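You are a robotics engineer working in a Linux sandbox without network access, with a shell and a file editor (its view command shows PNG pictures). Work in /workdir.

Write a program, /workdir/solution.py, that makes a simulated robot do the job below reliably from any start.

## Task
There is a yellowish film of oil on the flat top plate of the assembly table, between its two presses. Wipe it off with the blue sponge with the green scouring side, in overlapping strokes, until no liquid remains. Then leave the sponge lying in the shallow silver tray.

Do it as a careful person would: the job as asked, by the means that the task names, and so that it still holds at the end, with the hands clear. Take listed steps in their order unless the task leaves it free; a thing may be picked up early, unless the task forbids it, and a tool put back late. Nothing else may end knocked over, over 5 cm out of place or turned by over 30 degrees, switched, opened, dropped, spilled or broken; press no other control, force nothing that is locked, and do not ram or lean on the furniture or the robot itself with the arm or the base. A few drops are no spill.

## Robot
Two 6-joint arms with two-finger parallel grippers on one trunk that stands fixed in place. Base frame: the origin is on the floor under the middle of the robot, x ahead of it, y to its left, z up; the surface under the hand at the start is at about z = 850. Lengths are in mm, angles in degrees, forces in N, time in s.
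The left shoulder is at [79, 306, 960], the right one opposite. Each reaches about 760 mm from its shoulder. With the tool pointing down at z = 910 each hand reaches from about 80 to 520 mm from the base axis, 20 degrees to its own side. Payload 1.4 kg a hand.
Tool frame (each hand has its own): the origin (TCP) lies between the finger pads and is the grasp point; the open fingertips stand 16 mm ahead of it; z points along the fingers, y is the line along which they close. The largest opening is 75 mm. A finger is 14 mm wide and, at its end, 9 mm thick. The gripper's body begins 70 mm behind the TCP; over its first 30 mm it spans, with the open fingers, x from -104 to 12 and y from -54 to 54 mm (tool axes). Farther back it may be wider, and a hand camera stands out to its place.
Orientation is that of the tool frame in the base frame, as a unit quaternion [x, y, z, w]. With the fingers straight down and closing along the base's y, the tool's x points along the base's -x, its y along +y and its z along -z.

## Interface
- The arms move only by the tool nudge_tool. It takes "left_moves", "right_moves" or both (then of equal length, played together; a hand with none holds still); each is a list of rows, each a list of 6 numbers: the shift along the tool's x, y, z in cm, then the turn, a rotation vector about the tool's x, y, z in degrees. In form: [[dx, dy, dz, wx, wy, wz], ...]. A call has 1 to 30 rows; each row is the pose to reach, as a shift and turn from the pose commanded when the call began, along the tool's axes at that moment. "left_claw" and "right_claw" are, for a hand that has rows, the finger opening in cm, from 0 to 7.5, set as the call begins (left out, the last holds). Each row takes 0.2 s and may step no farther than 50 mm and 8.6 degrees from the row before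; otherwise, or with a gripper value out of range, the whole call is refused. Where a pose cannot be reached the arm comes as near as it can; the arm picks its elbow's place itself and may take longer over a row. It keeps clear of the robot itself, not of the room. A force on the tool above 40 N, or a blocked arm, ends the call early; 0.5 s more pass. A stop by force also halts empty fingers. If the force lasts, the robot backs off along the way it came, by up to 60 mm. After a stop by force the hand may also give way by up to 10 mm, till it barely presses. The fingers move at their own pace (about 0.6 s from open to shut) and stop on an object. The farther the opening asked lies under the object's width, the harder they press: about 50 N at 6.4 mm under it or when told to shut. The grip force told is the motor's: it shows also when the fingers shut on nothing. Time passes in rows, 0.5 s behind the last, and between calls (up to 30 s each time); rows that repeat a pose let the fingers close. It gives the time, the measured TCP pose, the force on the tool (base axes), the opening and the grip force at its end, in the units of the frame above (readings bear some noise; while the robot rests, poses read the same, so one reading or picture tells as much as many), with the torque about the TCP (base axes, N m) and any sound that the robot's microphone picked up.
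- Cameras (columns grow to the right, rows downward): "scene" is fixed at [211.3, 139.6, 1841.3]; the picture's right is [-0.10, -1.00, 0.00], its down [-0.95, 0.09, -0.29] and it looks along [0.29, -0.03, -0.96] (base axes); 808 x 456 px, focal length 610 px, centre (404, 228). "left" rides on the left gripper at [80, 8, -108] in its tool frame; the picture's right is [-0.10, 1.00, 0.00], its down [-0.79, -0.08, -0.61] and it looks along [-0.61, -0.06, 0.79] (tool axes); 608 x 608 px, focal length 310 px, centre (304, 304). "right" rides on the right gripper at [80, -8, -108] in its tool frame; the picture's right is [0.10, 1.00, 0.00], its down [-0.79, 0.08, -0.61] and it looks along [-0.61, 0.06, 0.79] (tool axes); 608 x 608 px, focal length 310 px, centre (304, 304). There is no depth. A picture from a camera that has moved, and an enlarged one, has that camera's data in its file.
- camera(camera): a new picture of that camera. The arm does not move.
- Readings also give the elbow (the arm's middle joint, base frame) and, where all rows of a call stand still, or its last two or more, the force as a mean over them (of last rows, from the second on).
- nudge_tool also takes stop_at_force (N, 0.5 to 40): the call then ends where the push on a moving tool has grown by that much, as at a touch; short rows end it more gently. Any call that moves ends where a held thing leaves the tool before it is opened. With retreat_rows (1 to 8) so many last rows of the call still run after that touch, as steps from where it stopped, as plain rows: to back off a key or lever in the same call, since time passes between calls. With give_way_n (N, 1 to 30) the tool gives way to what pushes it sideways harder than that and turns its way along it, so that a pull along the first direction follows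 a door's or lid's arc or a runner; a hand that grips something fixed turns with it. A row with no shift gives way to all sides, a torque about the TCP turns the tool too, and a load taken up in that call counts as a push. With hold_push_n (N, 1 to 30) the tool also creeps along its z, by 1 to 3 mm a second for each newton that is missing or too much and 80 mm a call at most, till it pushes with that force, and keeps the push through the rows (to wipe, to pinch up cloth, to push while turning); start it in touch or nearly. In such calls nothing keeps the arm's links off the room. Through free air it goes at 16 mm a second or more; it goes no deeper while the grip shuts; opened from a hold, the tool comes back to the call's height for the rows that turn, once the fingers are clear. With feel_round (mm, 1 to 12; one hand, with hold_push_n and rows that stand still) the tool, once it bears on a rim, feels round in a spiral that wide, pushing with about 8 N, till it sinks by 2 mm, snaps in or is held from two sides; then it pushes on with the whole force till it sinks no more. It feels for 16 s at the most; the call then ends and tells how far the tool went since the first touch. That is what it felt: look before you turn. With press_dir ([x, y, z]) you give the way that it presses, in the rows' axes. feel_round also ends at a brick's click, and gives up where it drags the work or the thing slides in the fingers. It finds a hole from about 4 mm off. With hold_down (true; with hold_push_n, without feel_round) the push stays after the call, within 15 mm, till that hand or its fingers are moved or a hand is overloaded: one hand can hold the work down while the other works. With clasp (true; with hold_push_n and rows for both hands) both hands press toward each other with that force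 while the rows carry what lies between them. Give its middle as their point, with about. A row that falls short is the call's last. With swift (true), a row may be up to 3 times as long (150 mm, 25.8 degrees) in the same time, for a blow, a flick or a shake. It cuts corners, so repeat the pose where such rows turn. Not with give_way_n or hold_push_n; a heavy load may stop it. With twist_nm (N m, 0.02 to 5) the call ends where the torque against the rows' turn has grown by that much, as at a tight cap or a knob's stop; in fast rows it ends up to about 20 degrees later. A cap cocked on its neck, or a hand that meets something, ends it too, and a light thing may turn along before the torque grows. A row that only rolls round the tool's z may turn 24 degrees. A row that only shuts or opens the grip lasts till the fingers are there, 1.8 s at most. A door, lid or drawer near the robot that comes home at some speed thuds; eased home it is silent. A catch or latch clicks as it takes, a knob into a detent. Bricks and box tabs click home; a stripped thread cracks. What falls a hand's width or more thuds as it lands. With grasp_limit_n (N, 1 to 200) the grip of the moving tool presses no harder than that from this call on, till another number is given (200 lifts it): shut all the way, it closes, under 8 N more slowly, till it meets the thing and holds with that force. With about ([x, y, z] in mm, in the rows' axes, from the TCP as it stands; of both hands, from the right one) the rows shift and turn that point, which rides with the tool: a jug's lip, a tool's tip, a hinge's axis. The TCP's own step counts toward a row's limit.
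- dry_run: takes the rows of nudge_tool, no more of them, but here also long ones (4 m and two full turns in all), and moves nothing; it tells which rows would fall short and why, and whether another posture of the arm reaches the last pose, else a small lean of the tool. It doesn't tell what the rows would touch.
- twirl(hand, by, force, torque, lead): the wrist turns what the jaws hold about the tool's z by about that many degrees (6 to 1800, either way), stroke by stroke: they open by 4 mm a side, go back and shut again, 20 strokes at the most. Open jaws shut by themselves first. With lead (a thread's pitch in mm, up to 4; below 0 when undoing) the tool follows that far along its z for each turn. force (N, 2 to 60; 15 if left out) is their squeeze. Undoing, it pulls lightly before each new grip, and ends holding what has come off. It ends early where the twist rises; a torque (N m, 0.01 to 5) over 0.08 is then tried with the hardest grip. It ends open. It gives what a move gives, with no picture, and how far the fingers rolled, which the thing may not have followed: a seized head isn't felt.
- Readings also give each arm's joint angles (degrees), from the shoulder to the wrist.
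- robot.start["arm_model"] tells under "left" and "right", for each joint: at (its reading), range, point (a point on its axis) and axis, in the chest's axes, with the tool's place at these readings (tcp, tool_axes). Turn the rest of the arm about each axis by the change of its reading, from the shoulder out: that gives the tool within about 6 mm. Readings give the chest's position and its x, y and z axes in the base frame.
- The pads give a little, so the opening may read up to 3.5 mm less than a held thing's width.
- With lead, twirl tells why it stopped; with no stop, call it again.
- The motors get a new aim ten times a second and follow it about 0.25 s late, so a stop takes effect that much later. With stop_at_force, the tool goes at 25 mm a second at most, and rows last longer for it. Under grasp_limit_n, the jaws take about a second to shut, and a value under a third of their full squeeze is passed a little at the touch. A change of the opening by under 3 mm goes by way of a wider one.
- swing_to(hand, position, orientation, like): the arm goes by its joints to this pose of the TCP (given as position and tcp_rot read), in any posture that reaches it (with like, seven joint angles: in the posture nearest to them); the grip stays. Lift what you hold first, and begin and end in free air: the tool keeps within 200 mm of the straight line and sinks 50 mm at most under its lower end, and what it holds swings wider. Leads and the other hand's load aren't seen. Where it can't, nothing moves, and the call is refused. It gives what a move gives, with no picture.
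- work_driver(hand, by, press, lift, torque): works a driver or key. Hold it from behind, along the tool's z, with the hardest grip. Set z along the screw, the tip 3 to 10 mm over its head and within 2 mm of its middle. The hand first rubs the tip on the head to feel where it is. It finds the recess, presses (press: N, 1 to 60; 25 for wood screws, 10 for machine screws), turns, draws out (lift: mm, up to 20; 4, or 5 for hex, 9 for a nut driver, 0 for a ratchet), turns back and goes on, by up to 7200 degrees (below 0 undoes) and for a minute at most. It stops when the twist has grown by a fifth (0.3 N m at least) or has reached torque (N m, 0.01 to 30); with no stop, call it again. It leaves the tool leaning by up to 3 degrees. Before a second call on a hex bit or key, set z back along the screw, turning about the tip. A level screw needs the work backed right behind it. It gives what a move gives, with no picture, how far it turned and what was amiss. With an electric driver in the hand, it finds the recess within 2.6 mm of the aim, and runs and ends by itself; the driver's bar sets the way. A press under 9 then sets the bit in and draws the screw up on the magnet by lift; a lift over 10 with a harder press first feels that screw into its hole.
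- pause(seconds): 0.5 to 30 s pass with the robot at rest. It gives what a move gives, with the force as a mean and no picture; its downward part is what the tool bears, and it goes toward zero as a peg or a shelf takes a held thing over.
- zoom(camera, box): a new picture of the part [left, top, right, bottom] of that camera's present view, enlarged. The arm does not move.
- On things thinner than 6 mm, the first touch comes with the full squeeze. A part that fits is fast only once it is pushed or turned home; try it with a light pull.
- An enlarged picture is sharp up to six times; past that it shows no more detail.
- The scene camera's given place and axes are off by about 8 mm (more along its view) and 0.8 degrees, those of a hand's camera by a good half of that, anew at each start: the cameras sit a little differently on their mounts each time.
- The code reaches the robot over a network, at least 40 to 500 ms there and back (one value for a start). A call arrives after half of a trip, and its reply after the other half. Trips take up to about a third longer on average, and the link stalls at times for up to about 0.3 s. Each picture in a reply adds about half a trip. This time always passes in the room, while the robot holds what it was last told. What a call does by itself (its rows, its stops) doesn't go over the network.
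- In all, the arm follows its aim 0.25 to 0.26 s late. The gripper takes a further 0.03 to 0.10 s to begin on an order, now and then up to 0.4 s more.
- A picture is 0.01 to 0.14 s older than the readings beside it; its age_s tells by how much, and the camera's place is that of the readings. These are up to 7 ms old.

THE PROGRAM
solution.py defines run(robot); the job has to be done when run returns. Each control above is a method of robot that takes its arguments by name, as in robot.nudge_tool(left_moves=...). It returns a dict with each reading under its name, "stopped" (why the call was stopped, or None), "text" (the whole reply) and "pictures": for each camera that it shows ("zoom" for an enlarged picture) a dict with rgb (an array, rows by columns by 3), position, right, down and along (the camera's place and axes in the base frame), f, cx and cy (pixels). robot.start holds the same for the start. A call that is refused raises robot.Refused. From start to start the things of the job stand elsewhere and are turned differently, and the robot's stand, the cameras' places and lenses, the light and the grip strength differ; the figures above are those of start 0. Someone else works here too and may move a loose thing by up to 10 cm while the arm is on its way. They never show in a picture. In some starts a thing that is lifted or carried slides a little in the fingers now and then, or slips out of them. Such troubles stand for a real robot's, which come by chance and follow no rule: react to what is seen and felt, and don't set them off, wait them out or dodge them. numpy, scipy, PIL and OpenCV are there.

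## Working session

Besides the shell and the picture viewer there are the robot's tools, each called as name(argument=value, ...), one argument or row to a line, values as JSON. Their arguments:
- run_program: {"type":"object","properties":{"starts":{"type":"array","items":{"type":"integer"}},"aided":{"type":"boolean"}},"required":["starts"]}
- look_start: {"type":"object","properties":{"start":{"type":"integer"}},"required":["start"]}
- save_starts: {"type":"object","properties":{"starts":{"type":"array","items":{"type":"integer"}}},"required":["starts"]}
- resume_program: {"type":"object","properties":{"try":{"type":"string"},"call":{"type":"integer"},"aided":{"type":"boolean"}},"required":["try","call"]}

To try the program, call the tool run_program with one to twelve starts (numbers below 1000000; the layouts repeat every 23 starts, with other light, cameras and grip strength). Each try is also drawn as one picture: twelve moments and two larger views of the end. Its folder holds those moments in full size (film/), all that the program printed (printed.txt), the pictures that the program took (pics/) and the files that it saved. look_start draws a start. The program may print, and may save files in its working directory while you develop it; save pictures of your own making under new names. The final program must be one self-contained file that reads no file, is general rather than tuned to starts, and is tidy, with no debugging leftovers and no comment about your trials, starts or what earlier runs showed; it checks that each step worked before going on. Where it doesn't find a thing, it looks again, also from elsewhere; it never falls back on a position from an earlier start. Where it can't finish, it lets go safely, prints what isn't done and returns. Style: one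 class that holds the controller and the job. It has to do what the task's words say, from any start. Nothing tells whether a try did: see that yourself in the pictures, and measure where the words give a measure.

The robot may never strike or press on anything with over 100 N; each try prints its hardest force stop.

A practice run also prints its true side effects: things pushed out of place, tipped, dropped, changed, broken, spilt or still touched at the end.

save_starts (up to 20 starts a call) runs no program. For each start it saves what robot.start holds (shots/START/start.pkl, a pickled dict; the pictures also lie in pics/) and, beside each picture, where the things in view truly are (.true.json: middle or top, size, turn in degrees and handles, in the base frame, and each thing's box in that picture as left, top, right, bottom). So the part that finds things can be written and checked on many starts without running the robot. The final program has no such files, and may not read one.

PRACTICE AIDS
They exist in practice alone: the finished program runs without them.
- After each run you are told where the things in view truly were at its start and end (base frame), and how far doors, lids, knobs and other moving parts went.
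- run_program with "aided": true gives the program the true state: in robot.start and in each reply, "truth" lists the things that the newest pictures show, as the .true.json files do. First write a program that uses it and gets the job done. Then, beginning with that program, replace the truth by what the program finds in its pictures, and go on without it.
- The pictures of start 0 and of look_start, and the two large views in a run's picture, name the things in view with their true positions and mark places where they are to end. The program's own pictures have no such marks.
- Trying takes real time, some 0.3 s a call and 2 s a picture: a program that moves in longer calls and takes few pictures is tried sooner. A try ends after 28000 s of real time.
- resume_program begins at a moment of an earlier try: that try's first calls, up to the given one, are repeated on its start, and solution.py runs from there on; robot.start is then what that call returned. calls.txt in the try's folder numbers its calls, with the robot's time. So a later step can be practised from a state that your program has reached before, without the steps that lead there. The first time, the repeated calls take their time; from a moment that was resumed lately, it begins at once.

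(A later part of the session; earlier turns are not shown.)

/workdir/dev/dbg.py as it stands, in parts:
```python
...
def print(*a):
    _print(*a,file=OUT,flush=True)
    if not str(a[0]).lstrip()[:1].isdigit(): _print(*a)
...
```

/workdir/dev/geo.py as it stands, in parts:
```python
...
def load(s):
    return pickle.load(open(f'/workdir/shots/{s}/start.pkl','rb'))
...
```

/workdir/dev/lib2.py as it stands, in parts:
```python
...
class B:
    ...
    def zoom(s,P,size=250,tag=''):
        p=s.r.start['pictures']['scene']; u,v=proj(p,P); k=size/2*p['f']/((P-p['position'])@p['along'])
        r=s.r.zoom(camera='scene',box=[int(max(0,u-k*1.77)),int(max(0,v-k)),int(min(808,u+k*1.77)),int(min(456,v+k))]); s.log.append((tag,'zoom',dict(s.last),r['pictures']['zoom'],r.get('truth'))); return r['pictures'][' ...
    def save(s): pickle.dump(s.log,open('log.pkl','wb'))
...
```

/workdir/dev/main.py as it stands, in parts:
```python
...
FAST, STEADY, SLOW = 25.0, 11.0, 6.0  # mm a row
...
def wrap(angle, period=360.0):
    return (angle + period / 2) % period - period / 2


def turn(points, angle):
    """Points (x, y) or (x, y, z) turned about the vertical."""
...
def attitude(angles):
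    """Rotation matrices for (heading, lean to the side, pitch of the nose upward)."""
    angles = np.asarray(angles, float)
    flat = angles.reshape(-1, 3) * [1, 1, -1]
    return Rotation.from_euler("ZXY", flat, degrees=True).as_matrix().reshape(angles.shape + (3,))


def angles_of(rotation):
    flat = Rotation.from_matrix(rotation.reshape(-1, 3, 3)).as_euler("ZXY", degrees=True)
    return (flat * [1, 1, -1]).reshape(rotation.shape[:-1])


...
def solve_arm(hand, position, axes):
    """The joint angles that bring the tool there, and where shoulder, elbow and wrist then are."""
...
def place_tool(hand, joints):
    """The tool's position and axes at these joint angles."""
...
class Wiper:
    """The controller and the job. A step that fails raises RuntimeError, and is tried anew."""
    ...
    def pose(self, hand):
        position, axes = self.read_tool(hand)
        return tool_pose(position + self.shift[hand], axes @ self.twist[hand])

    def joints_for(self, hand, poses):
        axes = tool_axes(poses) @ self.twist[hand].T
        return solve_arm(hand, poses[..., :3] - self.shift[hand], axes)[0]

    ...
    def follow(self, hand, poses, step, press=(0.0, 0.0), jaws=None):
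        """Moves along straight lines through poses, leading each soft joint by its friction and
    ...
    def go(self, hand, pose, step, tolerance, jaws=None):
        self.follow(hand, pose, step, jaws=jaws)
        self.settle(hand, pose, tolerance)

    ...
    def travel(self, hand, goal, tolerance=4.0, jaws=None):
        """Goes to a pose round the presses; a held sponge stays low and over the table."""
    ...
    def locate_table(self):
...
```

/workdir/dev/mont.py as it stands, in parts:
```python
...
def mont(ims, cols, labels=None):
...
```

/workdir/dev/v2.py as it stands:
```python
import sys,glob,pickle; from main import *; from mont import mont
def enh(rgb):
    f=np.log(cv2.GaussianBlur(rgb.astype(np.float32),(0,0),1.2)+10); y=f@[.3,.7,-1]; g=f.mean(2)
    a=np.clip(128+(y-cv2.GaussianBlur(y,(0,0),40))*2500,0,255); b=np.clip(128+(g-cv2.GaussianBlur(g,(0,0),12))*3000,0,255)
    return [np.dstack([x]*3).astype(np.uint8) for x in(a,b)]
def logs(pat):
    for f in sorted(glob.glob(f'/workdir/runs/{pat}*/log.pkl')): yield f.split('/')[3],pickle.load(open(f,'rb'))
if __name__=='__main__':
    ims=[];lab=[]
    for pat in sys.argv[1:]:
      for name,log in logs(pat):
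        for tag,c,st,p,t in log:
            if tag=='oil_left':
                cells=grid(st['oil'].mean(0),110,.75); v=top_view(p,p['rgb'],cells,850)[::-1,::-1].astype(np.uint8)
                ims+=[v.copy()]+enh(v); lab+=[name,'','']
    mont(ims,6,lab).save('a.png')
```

```bash
cd /workdir/dev; python - <<'EOF'
from v2 import *
ims=[];lab=[]
for name,log in logs('015_start17'):
    for tag,c,st,p,t in log:
        if tag in('check_grip','sight') and (st['time']>240 or 210<st['time']<220): ims.append(p['rgb']); lab.append('%.0f'%st['time'])
mont(ims[:3],3,lab).save('a.png')
EOF
ls ../runs/015_start17/film; grep -n "" ../runs/015_start17/dbg.txt | tail -48 | cut -c1-190 | grep -v "park\|locate_tray"
```

```text
00_0s.png
01_20s.png
02_60s.png
03_84s.png
04_118s.png
05_152s.png
06_193s.png
07_225s.png
08_274s.png
09_315s.png
10_364s.png
11_383s.png
82:225.2 travel r want [ 382.7 -182.   913.2   41.4   -7.9   50.1] err [ 0.8 -0.3  1.1 -0.1 -0.2  0.3] room 53
83:225.2 check_grip r off [ 2.4  0.2 -1.2] rot [-0.7 -0.3  0.2] grip 55.6/3.8 believed [ 405.7 -163.4  909.4   40.5   -8.3    6.7] true [ 402.  -173.   905.    42.8  924. ]
84:231.2  follow r err [-1.8 -0.5 -1.1  0.4  0.1 -0. ] press  F [-3.7, -3.2, 0.6] true [442.   21.  904.   45.5 922. ]
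85:231.2 travel r want [423.5  20.2 916.   42.6  -7.1  48.5] err [-1.8 -0.5 -1.1  0.4  0.1 -0. ] room 54
86:231.2 check_grip r off [ 2.   0.5 -0.8] rot [0.1 0.4 0.5] grip 55.6/3.7 believed [442.6  39.  909.3  43.1  -6.6   4.9] true [442.   21.  904.   45.5 922. ]
87:236.3  follow r err [ 0.4  0.   0.2  0.   0.2 -0.3] press  F [-3.3, -0.5, -0.7] true [465.  -31.  907.   61.7 926. ]
88:236.3 travel r want [454.9 -42.5 918.3  60.9  -8.1  44.9] err [ 0.4  0.   0.2  0.   0.2 -0.3] room 76
89:236.3 check_grip r off [ 2.2  0.8 -0.4] rot [-0.2 -0.3  0.7] grip 55.6/3.5 believed [469.2 -17.9 911.4  60.7  -8.2   1.4] true [465.  -31.  907.   61.7 926. ]
90:236.3  check_grip r off [ 2.4  0.7 -0.5] rot [-0.3 -0.3  0.7] grip 55.6/3.5 believed [469.4 -17.7 911.4  60.7  -8.2   1.4] true [465.  -31.  907.   61.7 926. ]
92:236.3  plan_place r [645.   57.8 886.2  57.8 -12.4  53.6] price 12.2
93:249.8   follow r err [ 1.9  0.5  0.5 -0.5 -0.   0.4] press  F [-15.6, -8.0, -1.8] true [646.   62.  884.   58.3 905. ]
94:249.8  travel r want [645.   57.8 910.2  57.8 -12.4  53.6] err [ 1.9  0.5  0.5 -0.5 -0.   0.4] room 17
95:249.8  check_grip r off [ 2.4  0.5 -3.1] rot [-1.6  1.8 -2.5] grip 55.6/3.7 believed [663.4  83.1 905.8  56.1 -10.3   7.8] true [646.   62.  884.   58.6 905. ]
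96:Trying anew: the right arm was stopped: stopped in row 2 (right hand): the force on the tool passed its limit at 40 N (the readings are from after the stop); the commanded pose is now the
97:252.5  follow r err [ 1.8  2.7 17.9 -0.3 -1.1  1.8] press  F [2.3, 1.2, 0.1] true [648.   65.  883.   60.9 904. ]
98:256.3  follow r err [-1.9  0.6 28.3 -0.4 -1.3  2.3] press  F [-11.4, -5.2, -3.3] true [650.   65.  875.   58.7 897. ]
99:256.3 let_go r 
100:273.1   follow r err [-2.2  0.  -0.4 -0.1  0.2  1.6] press  F [-1.1, 2.2, -0.3] true [650.   65.  875.   58.7 897. ]
101:273.1  travel r want [ 216.  -380.   935.3   13.2    0.     5.1] err [-2.2  0.  -0.4 -0.1  0.2  1.6] room 72
104:274.0 locate_sponge   [653.   82.7  62. ] true [650.   65.  875.   58.7 897. ] margin 1.0 truemargin -2.2
105:300.1    follow l err [-0.7  0.7 -0.5  0.1  0.   0.2] press  F [-5.8, 6.1, -2.4] true [650.   65.  875.   58.7 897. ]
106:300.1   travel l want [530.4  -4.9 960.3  16.4   0.   44. ] err [-0.7  0.7 -0.5  0.1  0.   0.2] room 49
107:300.1   sight l shift [ 8.8 16.7  5. ] twist [-0.  0. -0.] true [650.   65.  875.   58.7 897. ]
108:321.1     follow l err [ 0.2  0.6  1.7 -0.1 -0.8 -1.1] press  F [-1.8, -2.1, -1.4] true [650.   65.  875.   58.7 897. ]
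109:321.1    travel l want [228.9 380.  944.5 -29.3   0.    0. ] err [ 0.2  0.6  1.7 -0.1 -0.8 -1.1] room 72
111:322.0   locate_sponge   [653.   82.7  62. ] true [650.   65.  875.   58.7 897. ] margin 1.0 truemargin -2.2
112:322.0  register l 
113:342.5   follow l err [ 3.7 -0.9  7.2 -0.1 -1.3  0.6] press  F [-0.6, 0.1, 1.0] true [650.   65.  875.   58.7 897. ]
114:343.6  travel l want [582.3  48.6 932.   19.9   0.   44. ] err [-0.8 -1.7 -1.5 -0.3  0.3 -0.5] room 25
115:343.6  sight l shift [ 4.6 18.6  0.1] twist [-0.  0. -0.] true [650.   65.  875.   58.7 897. ]
116:346.8   follow l err [-5.9  2.   1.7 -0.2 -0.5  0.1] press  F [-4.6, 2.5, 0.8] true [650.   65.  875.   58.7 897. ]
117:347.9  go l want [620.   62.2 910.   19.9   0.   44. ] err [-11.8   5.7 -15.9  -0.1   1.7  -1.5] room 6
118:349.4  follow l err [-2.6  2.  -6.9 -0.1  0.6 -0. ] press  F [0.0, 0.9, 0.9] true [655.   68.  870.   59.1 886. ]
119:351.1  follow l err [-8.7  3.3 -9.3 -0.2  1.2 -1.8] press (0, 3.0) F [0.1, -0.6, 0.1] true [655.   65.  872.   51.2 890. ]
120:353.6  follow l err [ -6.5  -1.2 -12.7  -0.3   0.9  -2. ] press (3.0, 3.0) F [7.5, -5.8, 1.5] true [656.   66.  872.   49.5 890. ]
121:355.3  follow l err [-1.   0.4 -4.6  0.   0.2 -0.5] press (3.0, 0) F [-0.8, 0.6, -2.5] true [661.  70. 870.  50. 886.]
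122:357.4  follow l err [ 0.5 -0.1 -3.1 -0.2  0.2 -0.2] press  F [-6.3, 4.3, -1.8] true [661.   70.  870.   49.1 886. ]
123:357.4 drag   
124:380.1   follow l err [-1.9 -0.5 -3.6 -0.1 -0.3 -0.5] press  F [-1.7, -1.1, -1.2] true [661.   70.  870.   49.1 886. ]
125:380.1  travel l want [226.3 378.8 949.  -22.9   0.    2.9] err [-1.9 -0.5 -3.6 -0.1 -0.3 -0.5] room 76
128:381.0 locate_sponge   [660.   85.7  49. ] true [661.   70.  870.   49.1 886. ] margin 5.2 truemargin 5.8
129:The oil is wiped off and the sponge lies in the tray.
```

View /workdir/dev/a.png

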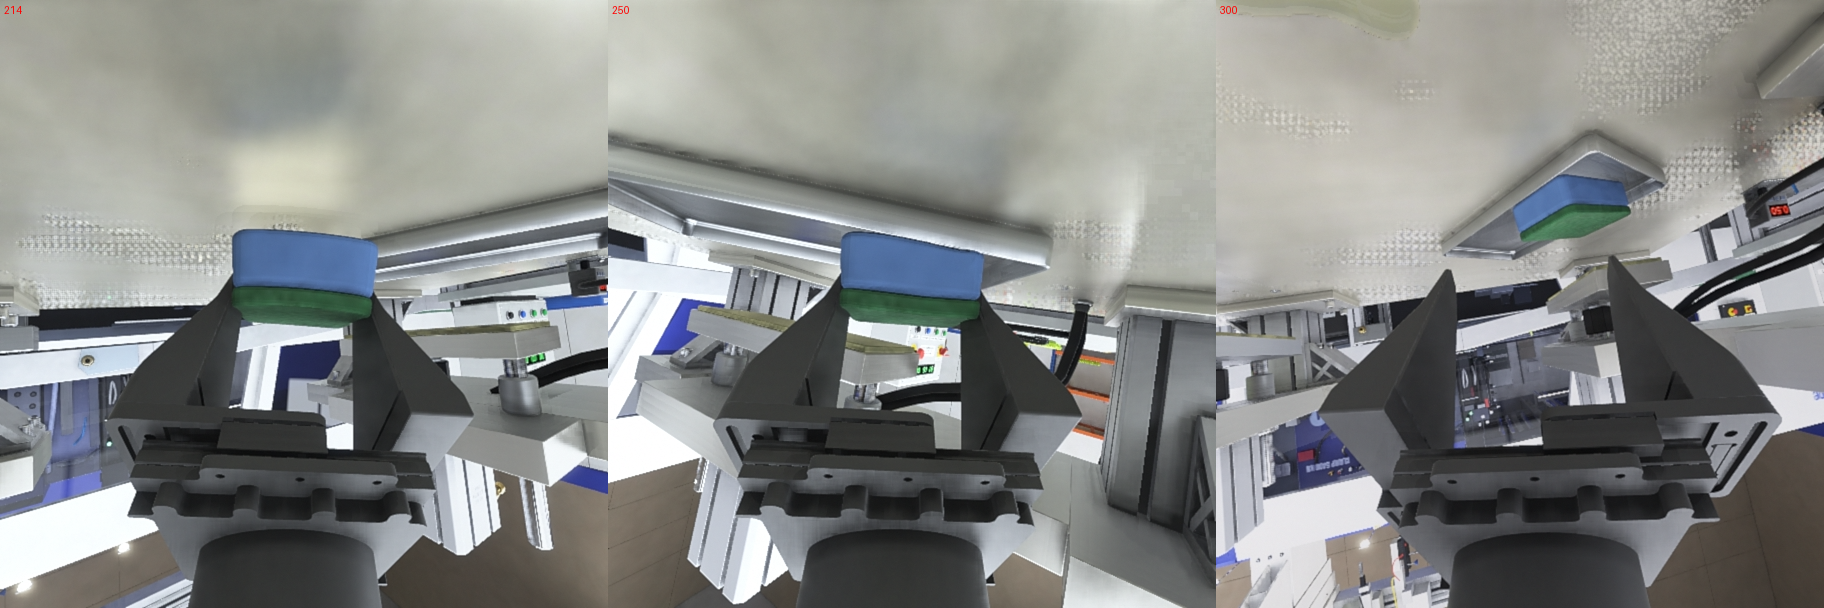

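```bash
cd /workdir; grep -n -E " 2(3[6-9]|4|5[0-3])[0-9.]* s" runs/015_start17/calls.txt | grep -E " 2[345][0-9]\." ; cat > solution.py <<'EOF'
import numpy as np
def show(r):
    print(r['time_s'],r['right_position'],r['right_joint angles'],r['right_force'],r['right_moment'],[(t['centre'],t['top_z']) for t in r.get('truth',[]) if t['name']=='sponge'])
def run(robot):
    print(robot.start['text'][:600])
    robot.zoom(camera='scene',box=[200,50,600,400]); robot.camera(camera='right')
    show(robot.pause(seconds=1))
    for k in range(5):
        robot.nudge_tool(right_moves=[[-0.4,0,-0.8,0,0,0]]*3)
        robot.camera(camera='right'); show(robot.pause(seconds=.5))
EOF
```

```text
102:102 236.3 s nudge_tool
103:103 236.5 s camera
104:104 236.8 s camera
105:105 237.3 s camera
106:106 237.7 s camera
107:107 238.2 s zoom
108:108 244.9 s nudge_tool
109:109 249.8 s nudge_tool
110:110 250.0 s camera
111:111 251.3 s nudge_tool
112:112 252.5 s nudge_tool
```

resume_program(
  try="015_start17",
  call=109,
  aided=true,
)

```text
start 17: the program ran to its end; ended at 265 s after 18 calls; force stops 0; side effects: sponge was laid on the spill, not wiped over it; picture: runs/017_start17/film.png
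truly, at the start (base frame, mm): sponge middle [501.0, 54.0, 866.0]; weighing tray top [701.0, 45.0, 854.0], turned 147.0 degrees; right press ram middle [778.0, -336.0, 948.0], slid to 0.0 (shut 0.0, open 50.0); weighing tray middle [701.0, 45.0, 858.0], turned 147.0 degrees
truly, at the end (base frame, mm): sponge middle [495.0, 9.0, 866.0]; weighing tray top [701.0, 45.0, 854.0], turned 147.0 degrees; weighing tray middle [701.0, 45.0, 858.0], turned 147.0 degrees; left press ram middle [795.0, 130.0, 950.0], slid to 0.0 (shut 0.0, open 50.0); right press ram middle [778.0, -336.0, 948.0], slid to 0.0 (shut 0.0, open 50.0)
truly, parts that move: right press ram slides from 0 (shut) to 50 (open) mm: 0 at the start, 0 to 0 on the way, 0 at the end; left press ram slides from 0 (shut) to 50 (open) mm: 0 at the start, 0 to 0 on the way, 0 at the end
time_s: 247.7
left_position: [378.5, 409.0, 887.3]
left_tcp_rot: [0.003, 1.0, 0.003, 0.001]
left_force: [-0.2, 0.1, -0.8]
left_moment: [-0.02, 0.0, 0.01]
left_opening: 75.0
left_grip_force: 0.1
left_joint angles: [-16.5, 25.8, 0.0, 94.0, 59.9, 90.4, -16.9]
left_elbow: [188.6, 337.0, 1200.7]
right_position: [639.5, 51.3, 917.0]
right_tcp_rot: [-0.462, 0.759, 0.17, 0.426]
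right_force: [-22.4, -11.6, -4.0]
right_moment: [0.06, -0.11, 0.08]
right_opening: 55.1
right_grip_force: 0.0
right_joint angles: [27.8, 68.6, 0.0, 26.4, 33.1, 69.6, -24.9]
right_elbow: [296.4, -177.6, 1060.5]
right joints allo
250.5 [636.2, 48.8, 893.1] [27.7, 70.0, 0.0, 27.8, 32.9, 69.5, -24.8] [11.6, 5.4, 1.2] [-0.06, 0.12, 0.03] [([495.0, 9.0, 866.0], 882.0)]
253.4 [629.8, 44.5, 897.9] [27.6, 67.4, 0.0, 31.0, 33.3, 69.5, -24.8] [10.3, 6.0, 0.3] [-0.04, 0.12, -0.03] [([495.0, 9.0, 866.0], 882.0)]
256.2 [626.9, 42.3, 907.4] [27.6, 65.4, 0.0, 32.7, 33.6, 69.5, -24.9] [9.5, 4.7, 1.5] [-0.06, 0.14, -0.01] [([495.0, 9.0, 866.0], 882.0)]
259.1 [623.4, 39.7, 914.2] [27.5, 63.6, 0.0, 34.7, 33.6, 69.5, -24.9] [9.5, 5.5, 1.0] [-0.05, 0.11, -0.03] [([495.0, 9.0, 866.0], 882.0)]
261.9 [620.7, 37.7, 921.4] [27.5, 61.7, 0.0, 36.6, 33.4, 69.5, -24.9] [8.6, 4.4, 0.2] [-0.02, 0.1, -0.06] [([495.0, 9.0, 866.0], 882.0)]
264.7 [618.1, 35.1, 931.3] [27.4, 60.0, 0.0, 37.9, 33.7, 69.4, -25.0] [1.9, 1.8, -1.3] [-0.02, 0.05, -0.05] [([495.0, 9.0, 866.0], 882.0)]
```

```bash
cd /workdir/dev; cat > exp3.py <<'EOF'

np.set_printoptions(precision=1,suppress=True,linewidth=200)
def run(robot):
    s=Wiper(robot); s.locate_table(); h='right'; s.registered.add(h)
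    def at(q3,z,head=57,tilt=53):
        for r in np.arange(500,760,.25):
            p=np.r_[np.array([60,-300])+turn([r,0],26),z,head,-5,tilt]
            if s.joints_for(h,p)[2]<q3: return p
    def show(p,tag):
        print(tag,'%.1f'%s.reading['time_s'],'goal',s.joints_for(h,p)[1:4],'cmd',solve_arm(h,*s.command[h])[0][1:4],'read',np.array(s.reading[h+'_joint angles'])[[1,3,4]],'err',(s.pose(h)-p)[:3],'F',s.reading[h+'_force'])
    def watch(p):
        show(p,'end ')
        for k in range(3):
            s.reading=robot.pause(seconds=.5+k*.5); show(p,'    ')
    home=at(100,950); s.travel(h,home)
    for q3 in (45,36,31,26):
        p=at(q3,950); s.follow(h,p,STEADY); watch(p)
        p=at(q3+4,925); s.follow(h,p,SLOW); watch(p)
        s.go(h,home,FAST,4); print()
EOF
cat main.py exp3.py > ../solution.py
```

```text
(no output)
```

run_program(
  starts=[17],
  aided=true,
)

```text
start 17: the program ran to its end; ended at 107 s after 39 calls; force stops 0; side effects: sponge was laid on the spill, not wiped over it; picture: runs/018_start17/film.png
truly, at the start (base frame, mm): sponge middle [501.0, 54.0, 866.0]; weighing tray top [701.0, 45.0, 854.0], turned 147.0 degrees; right press ram middle [778.0, -336.0, 948.0], slid to 0.0 (shut 0.0, open 50.0); weighing tray middle [701.0, 45.0, 858.0], turned 147.0 degrees
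truly, at the end (base frame, mm): sponge middle [501.0, 54.0, 866.0]; weighing tray top [701.0, 45.0, 854.0], turned 147.0 degrees; weighing tray middle [701.0, 45.0, 858.0], turned 147.0 degrees; left press ram middle [795.0, 130.0, 950.0], slid to 0.0 (shut 0.0, open 50.0); right press ram middle [778.0, -336.0, 948.0], slid to 0.0 (shut 0.0, open 50.0)
truly, parts that move: right press ram slides from 0 (shut) to 50 (open) mm: 0 at the start, 0 to 0 on the way, 0 at the end; left press ram slides from 0 (shut) to 50 (open) mm: 0 at the start, 0 to 0 on the way, 0 at the end
.4  0. ] F [-7.5, -3.7, -1.3]
     46.3 goal [59.1 35.9 36.4] cmd [59.7 35.6 37.1] read [59.2 35.7 36.7] err [-0.8  0.6  0. ] F [-7.6, -3.9, -1.1]
end  48.4 goal [60.  39.9 31.5] cmd [60.7 40.2 30.8] read [60.7 39.7 31.6] err [ 0.1  0.4 -5.9] F [-1.2, 0.4, 0.2]
     49.6 goal [60.  39.9 31.5] cmd [60.7 40.2 30.8] read [60.7 39.7 31.6] err [ 0.1  0.4 -5.9] F [-1.0, -0.2, 1.0]
     51.3 goal [60.  39.9 31.5] cmd [60.7 40.2 30.8] read [60.7 39.7 31.6] err [-0.   0.5 -5.9] F [-1.5, -0.5, 0.0]
     53.5 goal [60.  39.9 31.5] cmd [60.7 40.2 30.8] read [60.7 39.6 31.6] err [ 0.3  0.6 -5.8] F [2.3, 0.2, 1.3]

end  64.1 goal [61.8 30.7 38.9] cmd [62.4 30.4 39.6] read [61.9 30.8 39.7] err [-2.1 -1.5 -3.4] F [-14.0, -5.0, -2.6]
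     65.3 goal [61.8 30.7 38.9] cmd [62.4 30.4 39.6] read [61.9 30.7 39.7] err [-2.1 -0.9 -2.4] F [-10.5, -4.4, -2.2]
     67.1 goal [61.8 30.7 38.9] cmd [62.4 30.4 39.6] read [61.9 30.6 39.7] err [-2.1 -0.8 -2.3] F [-10.0, -3.7, -2.1]
     69.3 goal [61.8 30.7 38.9] cmd [62.4 30.4 39.6] read [61.9 30.6 39.7] err [-2.1 -0.7 -2.1] F [-10.6, -4.2, -2.4]
end  71.6 goal [62.7 34.7 33.9] cmd [63.3 35.6 32.9] read [64.2 35.3 33.4] err [ -1.7   0.9 -19.2] F [11.0, 3.7, 0.5]
     72.8 goal [62.7 34.7 33.9] cmd [63.3 35.6 32.9] read [64.2 35.4 33.4] err [ -1.8   1.  -19.2] F [10.3, 3.9, 1.7]
     74.5 goal [62.7 34.7 33.9] cmd [63.3 35.6 32.9] read [64.2 35.4 33.3] err [ -1.9   1.1 -19.2] F [10.0, 3.1, 1.1]
     76.7 goal [62.7 34.7 33.9] cmd [63.3 35.6 32.9] read [64.2 35.4 33.3] err [ -2.    1.2 -19.2] F [11.2, 3.6, 1.6]

end  88.3 goal [64.4 25.8 41.3] cmd [65.  25.5 42. ] read [62.4 29.8 39.5] err [-2.9 -0.3 -1.8] F [-12.9, -5.4, -2.5]
     89.5 goal [64.4 25.8 41.3] cmd [65.  25.5 42. ] read [62.4 29.2 39.5] err [-1.6  0.3  1.8] F [-12.7, -4.6, -3.1]
     91.2 goal [64.4 25.8 41.3] cmd [65.  25.5 42. ] read [62.5 29.2 39.5] err [-1.5  0.4  1.8] F [-11.5, -5.0, -1.7]
     93.4 goal [64.4 25.8 41.3] cmd [65.  25.5 42. ] read [62.5 29.2 39.5] err [-1.5  0.5  1.9] F [-10.6, -4.4, -1.9]
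end  96.0 goal [65.3 29.8 36.3] cmd [65.9 29.9 36.2] read [65.7 29.6 36.4] err [-1.   2.1 -4.1] F [-10.5, -3.8, -0.6]
     97.2 goal [65.3 29.8 36.3] cmd [65.9 29.9 36.2] read [65.7 29.6 36.4] err [-1.   2.1 -3.9] F [-10.8, -4.2, -2.5]
     98.9 goal [65.3 29.8 36.3] cmd [65.9 29.9 36.2] read [65.8 29.5 36.4] err [-0.9  2.2 -3.8] F [-10.4, -4.1, -1.7]
     101.1 goal [65.3 29.8 36.3] cmd [65.9 29.9 36.2] read [65.8 29.5 36.4] err [-0.9  2.3 -3.6] F [-10.2, -4.5, -1.4]
```

```bash
cd /workdir/dev; head -18 ../runs/018_start17/printed.txt | grep end; cat > exp3.py <<'EOF'

np.set_printoptions(precision=1,suppress=True,linewidth=200)
def run(robot):
    s=Wiper(robot); s.locate_table(); h='right'; s.registered.add(h)
    def at(q3,z,head=57,tilt=53):
        for r in np.arange(500,760,.25):
            p=np.r_[np.array([60,-300])+turn([r,0],26),z,head,-5,tilt]
            if s.joints_for(h,p)[2]<q3: return p
    def show(p,tag):
        e=(s.pose(h)-p)[:3]; t=s.reading['time_s']; s.reading=robot.pause(seconds=1.5)
        print(tag,'%.0f'%t,s.joints_for(h,p)[1:4],'cmd',solve_arm(h,*s.command[h])[0][1:4],'rd',np.array(s.reading[h+'_joint angles'])[[1,3,4]],e,'%.1f F%.0f'%(s.pose(h)[2]-p[2],s.reading[h+'_force'][0]))
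    def swing(hand,joints,jaws=None):
        q=np.array(joints)[-1]; p,a=place_tool(hand,q)
        s.reading=robot.swing_to(hand=hand,position=p.tolist(),orientation=Rotation.from_matrix(a).as_quat().tolist(),like=np.insert(q,2,0).tolist()); s.command[hand]=(p,a)
    home=at(100,950); s.travel(h,home); send=s.send
    for mode in ('slow','swing'):
      for q3 in (36,31,27):
        p0=p=at(q3,935); s.follow(h,p,STEADY); show(p,'out')
        if mode=='swing': s.send=swing
        try:
            p=at(q3+4,905); s.follow(h,p,1.5 if mode=='slow' else 100); show(p,mode)
            s.follow(h,p0,1.5 if mode=='slow' else 100); show(p0,mode)
        except robot.Refused as e: print(e)
        s.send=send; s.go(h,home,FAST,4)
EOF
cat main.py exp3.py > ../solution.py
```

```text
end  18.7 goal [54.3 44.9 32.2] cmd [55.  44.6 32.9] read [54.2 45.2 32.4] err [-1.1 -0.7 -0.9] F [-9.2, -4.2, -1.1]
end  26.1 goal [55.3 48.9 27.3] cmd [55.9 49.6 26.7] read [55.3 49.3 27.1] err [-2.   1.9 -2.7] F [2.0, 0.7, 2.1]
end  41.1 goal [59.1 35.9 36.4] cmd [59.7 35.6 37.1] read [59.1 35.8 36.7] err [-0.7  0.2 -0.1] F [-9.9, -3.7, -2.2]
end  48.4 goal [60.  39.9 31.5] cmd [60.7 40.2 30.8] read [60.7 39.7 31.6] err [ 0.1  0.4 -5.9] F [-1.2, 0.4, 0.2]
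```

run_program(
  starts=[15],
  aided=true,
)

```text
start 15: the program ran to its end; ended at 161 s after 45 calls; force stops 0; side effects: sponge was laid on the spill, not wiped over it; picture: runs/019_start15/film.png
truly, at the start (base frame, mm): sponge middle [536.0, 57.0, 866.0]; weighing tray top [696.0, 27.0, 854.0], turned -105.0 degrees; weighing tray middle [696.0, 27.0, 858.0], turned -105.0 degrees; right press ram middle [778.0, -336.0, 948.0], slid to 0.0 (shut 0.0, open 50.0)
truly, at the end (base frame, mm): sponge middle [536.0, 57.0, 866.0]; weighing tray top [696.0, 27.0, 854.0], turned -105.0 degrees; weighing tray middle [696.0, 27.0, 858.0], turned -105.0 degrees; left press ram middle [795.0, 130.0, 950.0], slid to 0.0 (shut 0.0, open 50.0)
truly, parts that move: right press ram slides from 0 (shut) to 50 (open) mm: 0 at the start, 0 to 0 on the way, 0 at the end; left press ram slides from 0 (shut) to 50 (open) mm: 0 at the start, 0 to 0 on the way, 0 at the end
out 22 [60.9 35.9 34.6] cmd [61.7 35.1 35.3] rd [61.4 34.7 35.8] [-0.8 -0.1 -0.3] -0.3 F-8
slow 30 [62.4 39.9 29.1] cmd [63.2 40.5 28.2] rd [62.3 40.1 28.9] [-1.6  3.4  0.1] -0.2 F-1
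slow 37 [60.9 35.9 34.6] cmd [60.2 35.1 35.3] rd [61.4 34.7 35.4] [ 0.6 -1.  -0.1] 0.2 F-1
out 50 [63.5 31.  36.9] cmd [64.3 30.2 37.6] rd [62.8 32.3 36.4] [-1.2  0.   0.2] 0.2 F-8
slow 57 [64.9 35.  31.5] cmd [65.7 35.7 30.4] rd [64.6 36.3 30.7] [-1.5  0.6 -3.3] -3.4 F-4
slow 65 [63.5 31.  36.9] cmd [62.6 30.2 37.6] rd [63.4 30.7 37.4] [-0.8 -0.3  1.2] 1.5 F-2
out 79 [65.7 26.6 39.1] cmd [66.5 25.8 39.8] rd [66.4 25.1 40.2] [-0.4  0.2  0.2] 0.5 F-5
slow 86 [67.1 30.8 33.5] cmd [67.9 31.6 32.5] rd [66.6 32.7 32.4] [-1.3  0.7 -4.9] -5.0 F-1
slow 94 [65.7 26.6 39.1] cmd [64.8 25.8 39.8] rd [65.3 26.6 39.2] [-0.6  0.9  4.3] 4.1 F2
out 108 [60.9 35.9 34.6] cmd [61.7 35.1 35.3] rd [60.8 35.9 34.8] [-1.1  0.7  0.4] 0.3 F-6
swing 111 [62.4 39.9 29.1] cmd [63.2 40.3 28.7] rd [62.3 40.2 28.9] [-0.8  1.6  0.2] -0.5 F0
swing 114 [60.9 35.9 34.6] cmd [60.1 35.1 35.3] rd [61.6 35.7 35.1] [-1.3 -1.2 -7.9] -7.4 F0
out 127 [63.5 31.  36.9] cmd [64.3 30.2 37.6] rd [63.  31.8 36.6] [-1.1  0.1  0. ] 0.2 F-8
swing 130 [64.9 35.  31.5] cmd [65.7 35.5 30.9] rd [65.4 34.7 31.8] [-1.6  1.6 -3.6] -3.6 F-5
swing 133 [63.5 31.  36.9] cmd [62.7 30.2 37.6] rd [63.7 31.  37.5] [-1.3 -1.6 -6. ] -4.5 F2
out 147 [65.7 26.6 39.1] cmd [66.5 25.8 39.8] rd [65.3 27.3 38.8] [-0.3 -0.4  0.1] 0.3 F-6
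swing 150 [67.1 30.8 33.5] cmd [67.9 31.5 32.6] rd [67.1 32.3 32.2] [-1.6  2.1 -6.9] -7.2 F1
swing 154 [65.7 26.6 39.1] cmd [64.9 25.8 39.8] rd [65.4 26.2 39.6] [-0.9 -2.4  0.7] 3.7 F4
```

```bash
cat /workdir/runs/019_start15/printed.txt
```

```text
out 22 [60.9 35.9 34.6] cmd [61.7 35.1 35.3] rd [61.4 34.7 35.8] [-0.8 -0.1 -0.3] -0.3 F-8
slow 30 [62.4 39.9 29.1] cmd [63.2 40.5 28.2] rd [62.3 40.1 28.9] [-1.6  3.4  0.1] -0.2 F-1
slow 37 [60.9 35.9 34.6] cmd [60.2 35.1 35.3] rd [61.4 34.7 35.4] [ 0.6 -1.  -0.1] 0.2 F-1
out 50 [63.5 31.  36.9] cmd [64.3 30.2 37.6] rd [62.8 32.3 36.4] [-1.2  0.   0.2] 0.2 F-8
slow 57 [64.9 35.  31.5] cmd [65.7 35.7 30.4] rd [64.6 36.3 30.7] [-1.5  0.6 -3.3] -3.4 F-4
slow 65 [63.5 31.  36.9] cmd [62.6 30.2 37.6] rd [63.4 30.7 37.4] [-0.8 -0.3  1.2] 1.5 F-2
out 79 [65.7 26.6 39.1] cmd [66.5 25.8 39.8] rd [66.4 25.1 40.2] [-0.4  0.2  0.2] 0.5 F-5
slow 86 [67.1 30.8 33.5] cmd [67.9 31.6 32.5] rd [66.6 32.7 32.4] [-1.3  0.7 -4.9] -5.0 F-1
slow 94 [65.7 26.6 39.1] cmd [64.8 25.8 39.8] rd [65.3 26.6 39.2] [-0.6  0.9  4.3] 4.1 F2
out 108 [60.9 35.9 34.6] cmd [61.7 35.1 35.3] rd [60.8 35.9 34.8] [-1.1  0.7  0.4] 0.3 F-6
swing 111 [62.4 39.9 29.1] cmd [63.2 40.3 28.7] rd [62.3 40.2 28.9] [-0.8  1.6  0.2] -0.5 F0
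swing 114 [60.9 35.9 34.6] cmd [60.1 35.1 35.3] rd [61.6 35.7 35.1] [-1.3 -1.2 -7.9] -7.4 F0
out 127 [63.5 31.  36.9] cmd [64.3 30.2 37.6] rd [63.  31.8 36.6] [-1.1  0.1  0. ] 0.2 F-8
swing 130 [64.9 35.  31.5] cmd [65.7 35.5 30.9] rd [65.4 34.7 31.8] [-1.6  1.6 -3.6] -3.6 F-5
swing 133 [63.5 31.  36.9] cmd [62.7 30.2 37.6] rd [63.7 31.  37.5] [-1.3 -1.6 -6. ] -4.5 F2
out 147 [65.7 26.6 39.1] cmd [66.5 25.8 39.8] rd [65.3 27.3 38.8] [-0.3 -0.4  0.1] 0.3 F-6
swing 150 [67.1 30.8 33.5] cmd [67.9 31.5 32.6] rd [67.1 32.3 32.2] [-1.6  2.1 -6.9] -7.2 F1
swing 154 [65.7 26.6 39.1] cmd [64.9 25.8 39.8] rd [65.4 26.2 39.6] [-0.9 -2.4  0.7] 3.7 F4
```

```bash
cd /workdir; ls -la runs/015_start17; cat > solution.py <<'EOF'
import numpy as np
def show(r):
    print(r['time_s'],r['right_position'],r['right_joint angles'],r['right_force'])
def run(robot):
    print(robot.start['text'][560:1500]); show(robot.start)
    for k in range(4): show(robot.pause(seconds=.5))
EOF
```

```text
total 61080
drwxr-xr-x  4 agent agent     4096 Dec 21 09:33 .
drwxr-xr-x 35 agent agent     4096 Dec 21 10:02 ..
-rw-r--r--  1 agent agent     3124 Jan  1  1970 calls.txt
-rw-r--r--  1 agent agent    13522 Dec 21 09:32 dbg.txt
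drwxr-xr-x  2 agent agent     4096 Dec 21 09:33 film
-rw-r--r--  1 agent agent  1494767 Jan  1  1970 film.png
-rw-r--r--  1 agent agent 60939047 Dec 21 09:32 log.pkl
drwxr-xr-x  2 agent agent     4096 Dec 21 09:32 pics
-rw-r--r--  1 agent agent      256 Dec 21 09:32 printed.txt
-rw-r--r--  1 agent agent    66893 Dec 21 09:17 solution.py
```

resume_program(
  try="015_start17",
  call=109,
  aided=true,
)

```text
start 17: the program ran to its end; ended at 252 s after 4 calls; force stops 1, the hardest at 40 N; side effects: weighing tray is still touched; sponge was laid on the spill, not wiped over it; picture: runs/020_start17/film.png
truly, at the start (base frame, mm): sponge middle [501.0, 54.0, 866.0]; weighing tray top [701.0, 45.0, 854.0], turned 147.0 degrees; right press ram middle [778.0, -336.0, 948.0], slid to 0.0 (shut 0.0, open 50.0); weighing tray middle [701.0, 45.0, 858.0], turned 147.0 degrees
truly, at the end (base frame, mm): sponge middle [495.0, 9.0, 866.0]; weighing tray middle [701.0, 45.0, 858.0], turned 147.0 degrees; left press ram middle [795.0, 130.0, 950.0], slid to 0.0 (shut 0.0, open 50.0); right press ram middle [778.0, -336.0, 948.0], slid to 0.0 (shut 0.0, open 50.0)
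truly, parts that move: right press ram slides from 0 (shut) to 50 (open) mm: 0 at the start, 0 to 0 on the way, 0 at the end; left press ram slides from 0 (shut) to 50 (open) mm: 0 at the start, 0 to 0 on the way, 0 at the end
296.4, -177.6, 1060.5]
right joints allow a turn about the tool's z of: [0.0, -90.0]
chest position: [0.1, 0.1, 960.2]
chest axes: [[1.0, 0.0, 0.0], [0.0, 1.0, 0.0], [0.0, 0.0, 1.0]]
247.7 [639.5, 51.3, 917.0] [27.8, 68.6, 0.0, 26.4, 33.1, 69.6, -24.9] [-22.4, -11.6, -4.0]
248.5 [633.1, 47.6, 888.7] [27.7, 69.8, 0.0, 28.5, 33.2, 69.5, -24.9] [14.1, 6.4, 0.1]
249.7 [636.0, 49.0, 893.1] [27.7, 70.0, 0.0, 27.7, 32.9, 69.5, -24.8] [12.5, 6.2, 0.4]
250.9 [636.1, 49.0, 893.1] [27.7, 69.9, 0.0, 27.8, 32.9, 69.5, -24.8] [11.5, 6.7, 0.4]
252.1 [636.0, 49.0, 893.1] [27.7, 69.9, 0.0, 27.8, 32.9, 69.5, -24.8] [12.5, 6.1, 0.3]
```

```bash
cd /workdir/dev; cat > t7.py <<'EOF'
import pickle; from main import *
np.set_printoptions(precision=1,suppress=True,linewidth=200)
D=pickle.load(open('data.pkl','rb'))
def pred(h,q,x,seen):
    p,a=place_tool(h,q+x[:6]); return p+a@seen[0]+np.r_[x[6:8],0],a@seen[1]
def fit(h,S,prior,held=()):
    def res(x):
        r=[x/prior]
        for s in S:
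            c,a=pred(h,s['q'],x,s['seen']); e=angles_of(a); e[0]=wrap(e[0]-s['true'][3],180)
            r+=[(c-s['true'][:3])/1.5,e/.7]
        for s in held:
            c,a=pred(h,s['q'],x,s['seen']); r+=[(c-s['true'][:3])/1.5,[wrap(angles_of(a)[0]-s['true'][3],180)/1.5]]
        return np.concatenate(r)
    return least_squares(res,np.zeros(8)).x
tot={}
for (name,h),L in D.items():
    H=[s for s in L if s['tag']=='check_grip' and s['q'][2]>27]
    if len(H)<5: continue
    S=[s for s in L if s['tag']=='sight' and s['time']<H[0]['time']]
    s=S[-1]; p,a=place_tool(h,s['q']); yaw=s['true'][3]+180*np.round((angles_of(a@s['seen'][1])[0]-s['true'][3])/180); T=attitude([yaw,0,0])@s['seen'][1].T; sh=s['true'][:3]-T@s['seen'][0]-p; tw=a.T@T
    E={'old':np.array([place_tool(h,k['q'])[0]+sh+place_tool(h,k['q'])[1]@tw@k['seen'][0]-k['true'][:3] for k in H])}
    for lab,ss,pr in(('last',S[-1:],[.7,.7,.7,2.5,2.5,2.5,15,15]),('all',S,[.7,.7,.7,2.5,2.5,2.5,15,15]),('all.4',S,[.4,.4,.4,2.5,2.5,2.5,15,15]),('all1.2',S,[1.2,1.2,1.2,2.5,2.5,2.5,15,15])):
        x=fit(h,ss,np.array(pr)); E[lab]=np.array([pred(h,k['q'],x,k['seen'])[0]-k['true'][:3] for k in H])
        if lab=='all': xa=x
    x=fit(h,S,np.array([3,3,3,5,5,5,.1,.1]),H); E['best']=np.array([pred(h,k['q'],x,k['seen'])[0]-k['true'][:3] for k in H])
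    print(name,h,len(S),len(H),'best',x,'all',xa)
    for k,e in E.items(): print('    %-6s rms'%k,np.sqrt((e**2).mean(0)),'max',np.abs(e).max(0)); tot.setdefault(k,[]).append(e)
for k,e in tot.items(): e=np.vstack(e); print(k,np.sqrt((e**2).mean(0)),np.abs(e).max(0))
EOF
python t7.py
```

```text
015_start1 right 3 18 best [ 1.2 -0.9  0.9 -1.3  2.   0.7 -0.1  0. ] all [ -0.    0.1   0.   -2.5   2.2  -0.1 -13.6   3.7]
    old    rms [2.2 1.9 6.2] max [3.8 3.7 8.8]
    last   rms [1.1 2.2 1.7] max [2.4 4.  3.9]
    all    rms [0.9 2.2 1.1] max [2.1 4.1 2.9]
    all.4  rms [1.  2.2 1.1] max [2.2 4.1 3. ]
    all1.2 rms [0.9 2.2 1.1] max [2.2 4.2 2.9]
    best   rms [2.7 2.6 2.4] max [4.8 4.5 6.1]
015_start17 right 4 16 best [-0.1  2.  -1.3  2.5  2.1 -0.6  0.1  0. ] all [ 0.7  0.6  0.   3.6  1.9  0.1 15.3 -2.1]
    old    rms [2.9 4.2 5.6] max [ 6.3  9.  12.1]
    last   rms [1.8 2.2 1.5] max [4.3 4.4 3.4]
    all    rms [2.5 2.  0.8] max [5.3 3.6 2.1]
    all.4  rms [2.1 2.  0.8] max [4.9 3.5 2.3]
    all1.2 rms [2.9 2.1 0.9] max [5.4 3.7 1.9]
    best   rms [2.2 3.8 2.4] max [4.9 8.1 4.3]
015_start2 right 4 17 best [-0.9  0.3  0.1  0.6 -1.4  2.5  0.  -0. ] all [-1.3 -0.   0.4  0.7 -1.5  2.4  0.8  0.7]
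    old    rms [1.3 3.4 2.1] max [2.6 6.4 4.4]
    last   rms [1.5 2.1 1.7] max [2.6 3.9 3.1]
    all    rms [1.3 3.7 1. ] max [3.2 6.6 1.9]
    all.4  rms [1.2 3.  1.1] max [2.5 4.3 2.1]
    all1.2 rms [2.4 4.4 1. ] max [5.3 9.  2.2]
    best   rms [0.8 1.8 0.9] max [2.3 2.8 1.5]
015_start20 right 4 17 best [-1.3  2.4 -1.5  2.1 -0.4 -6.1  0.1  0. ] all [-0.5  1.   0.1  2.9 -0.4 -5.5 12.1  1.7]
    old    rms [2.9 1.7 5.8] max [ 5.9  2.9 13. ]
    last   rms [1.4 2.2 2.8] max [2.8 4.4 5.6]
    all    rms [1.1 1.8 1.5] max [2.2 3.  3.6]
    all.4  rms [1.2 1.8 1.5] max [1.9 3.3 3.3]
    all1.2 rms [1.2 1.7 1.5] max [2.7 3.3 3.6]
    best   rms [2.4 2.8 2.4] max [5.6 6.6 5.6]
015_start4 right 4 17 best [ 0.5 -1.1  1.  -0.9 -0.8 -0.3 -0.1 -0. ] all [ -0.1   0.3  -0.5  -1.9  -0.6  -0.6 -10.7  -3.8]
    old    rms [1.7 3.  3.3] max [2.7 5.3 6. ]
    last   rms [1.1 1.9 0.9] max [2.3 3.5 1.8]
    all    rms [1.8 2.1 0.6] max [2.7 4.2 1.6]
    all.4  rms [1.7 2.1 0.7] max [2.7 4.3 1.5]
    all1.2 rms [1.9 2.2 0.7] max [2.8 4.1 1.8]
    best   rms [2.4 2.8 2.5] max [4.1 5.4 6.3]
old [2.3 3.  4.9] [ 6.3  9.  13. ]
last [1.4 2.1 1.8] [4.3 4.4 5.6]
all [1.6 2.5 1. ] [5.3 6.6 3.6]
all.4 [1.5 2.3 1.1] [4.9 4.3 3.3]
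all1.2 [2.  2.7 1.1] [5.4 9.  3.6]
best [2.2 2.8 2.2] [5.6 8.1 6.3]
```

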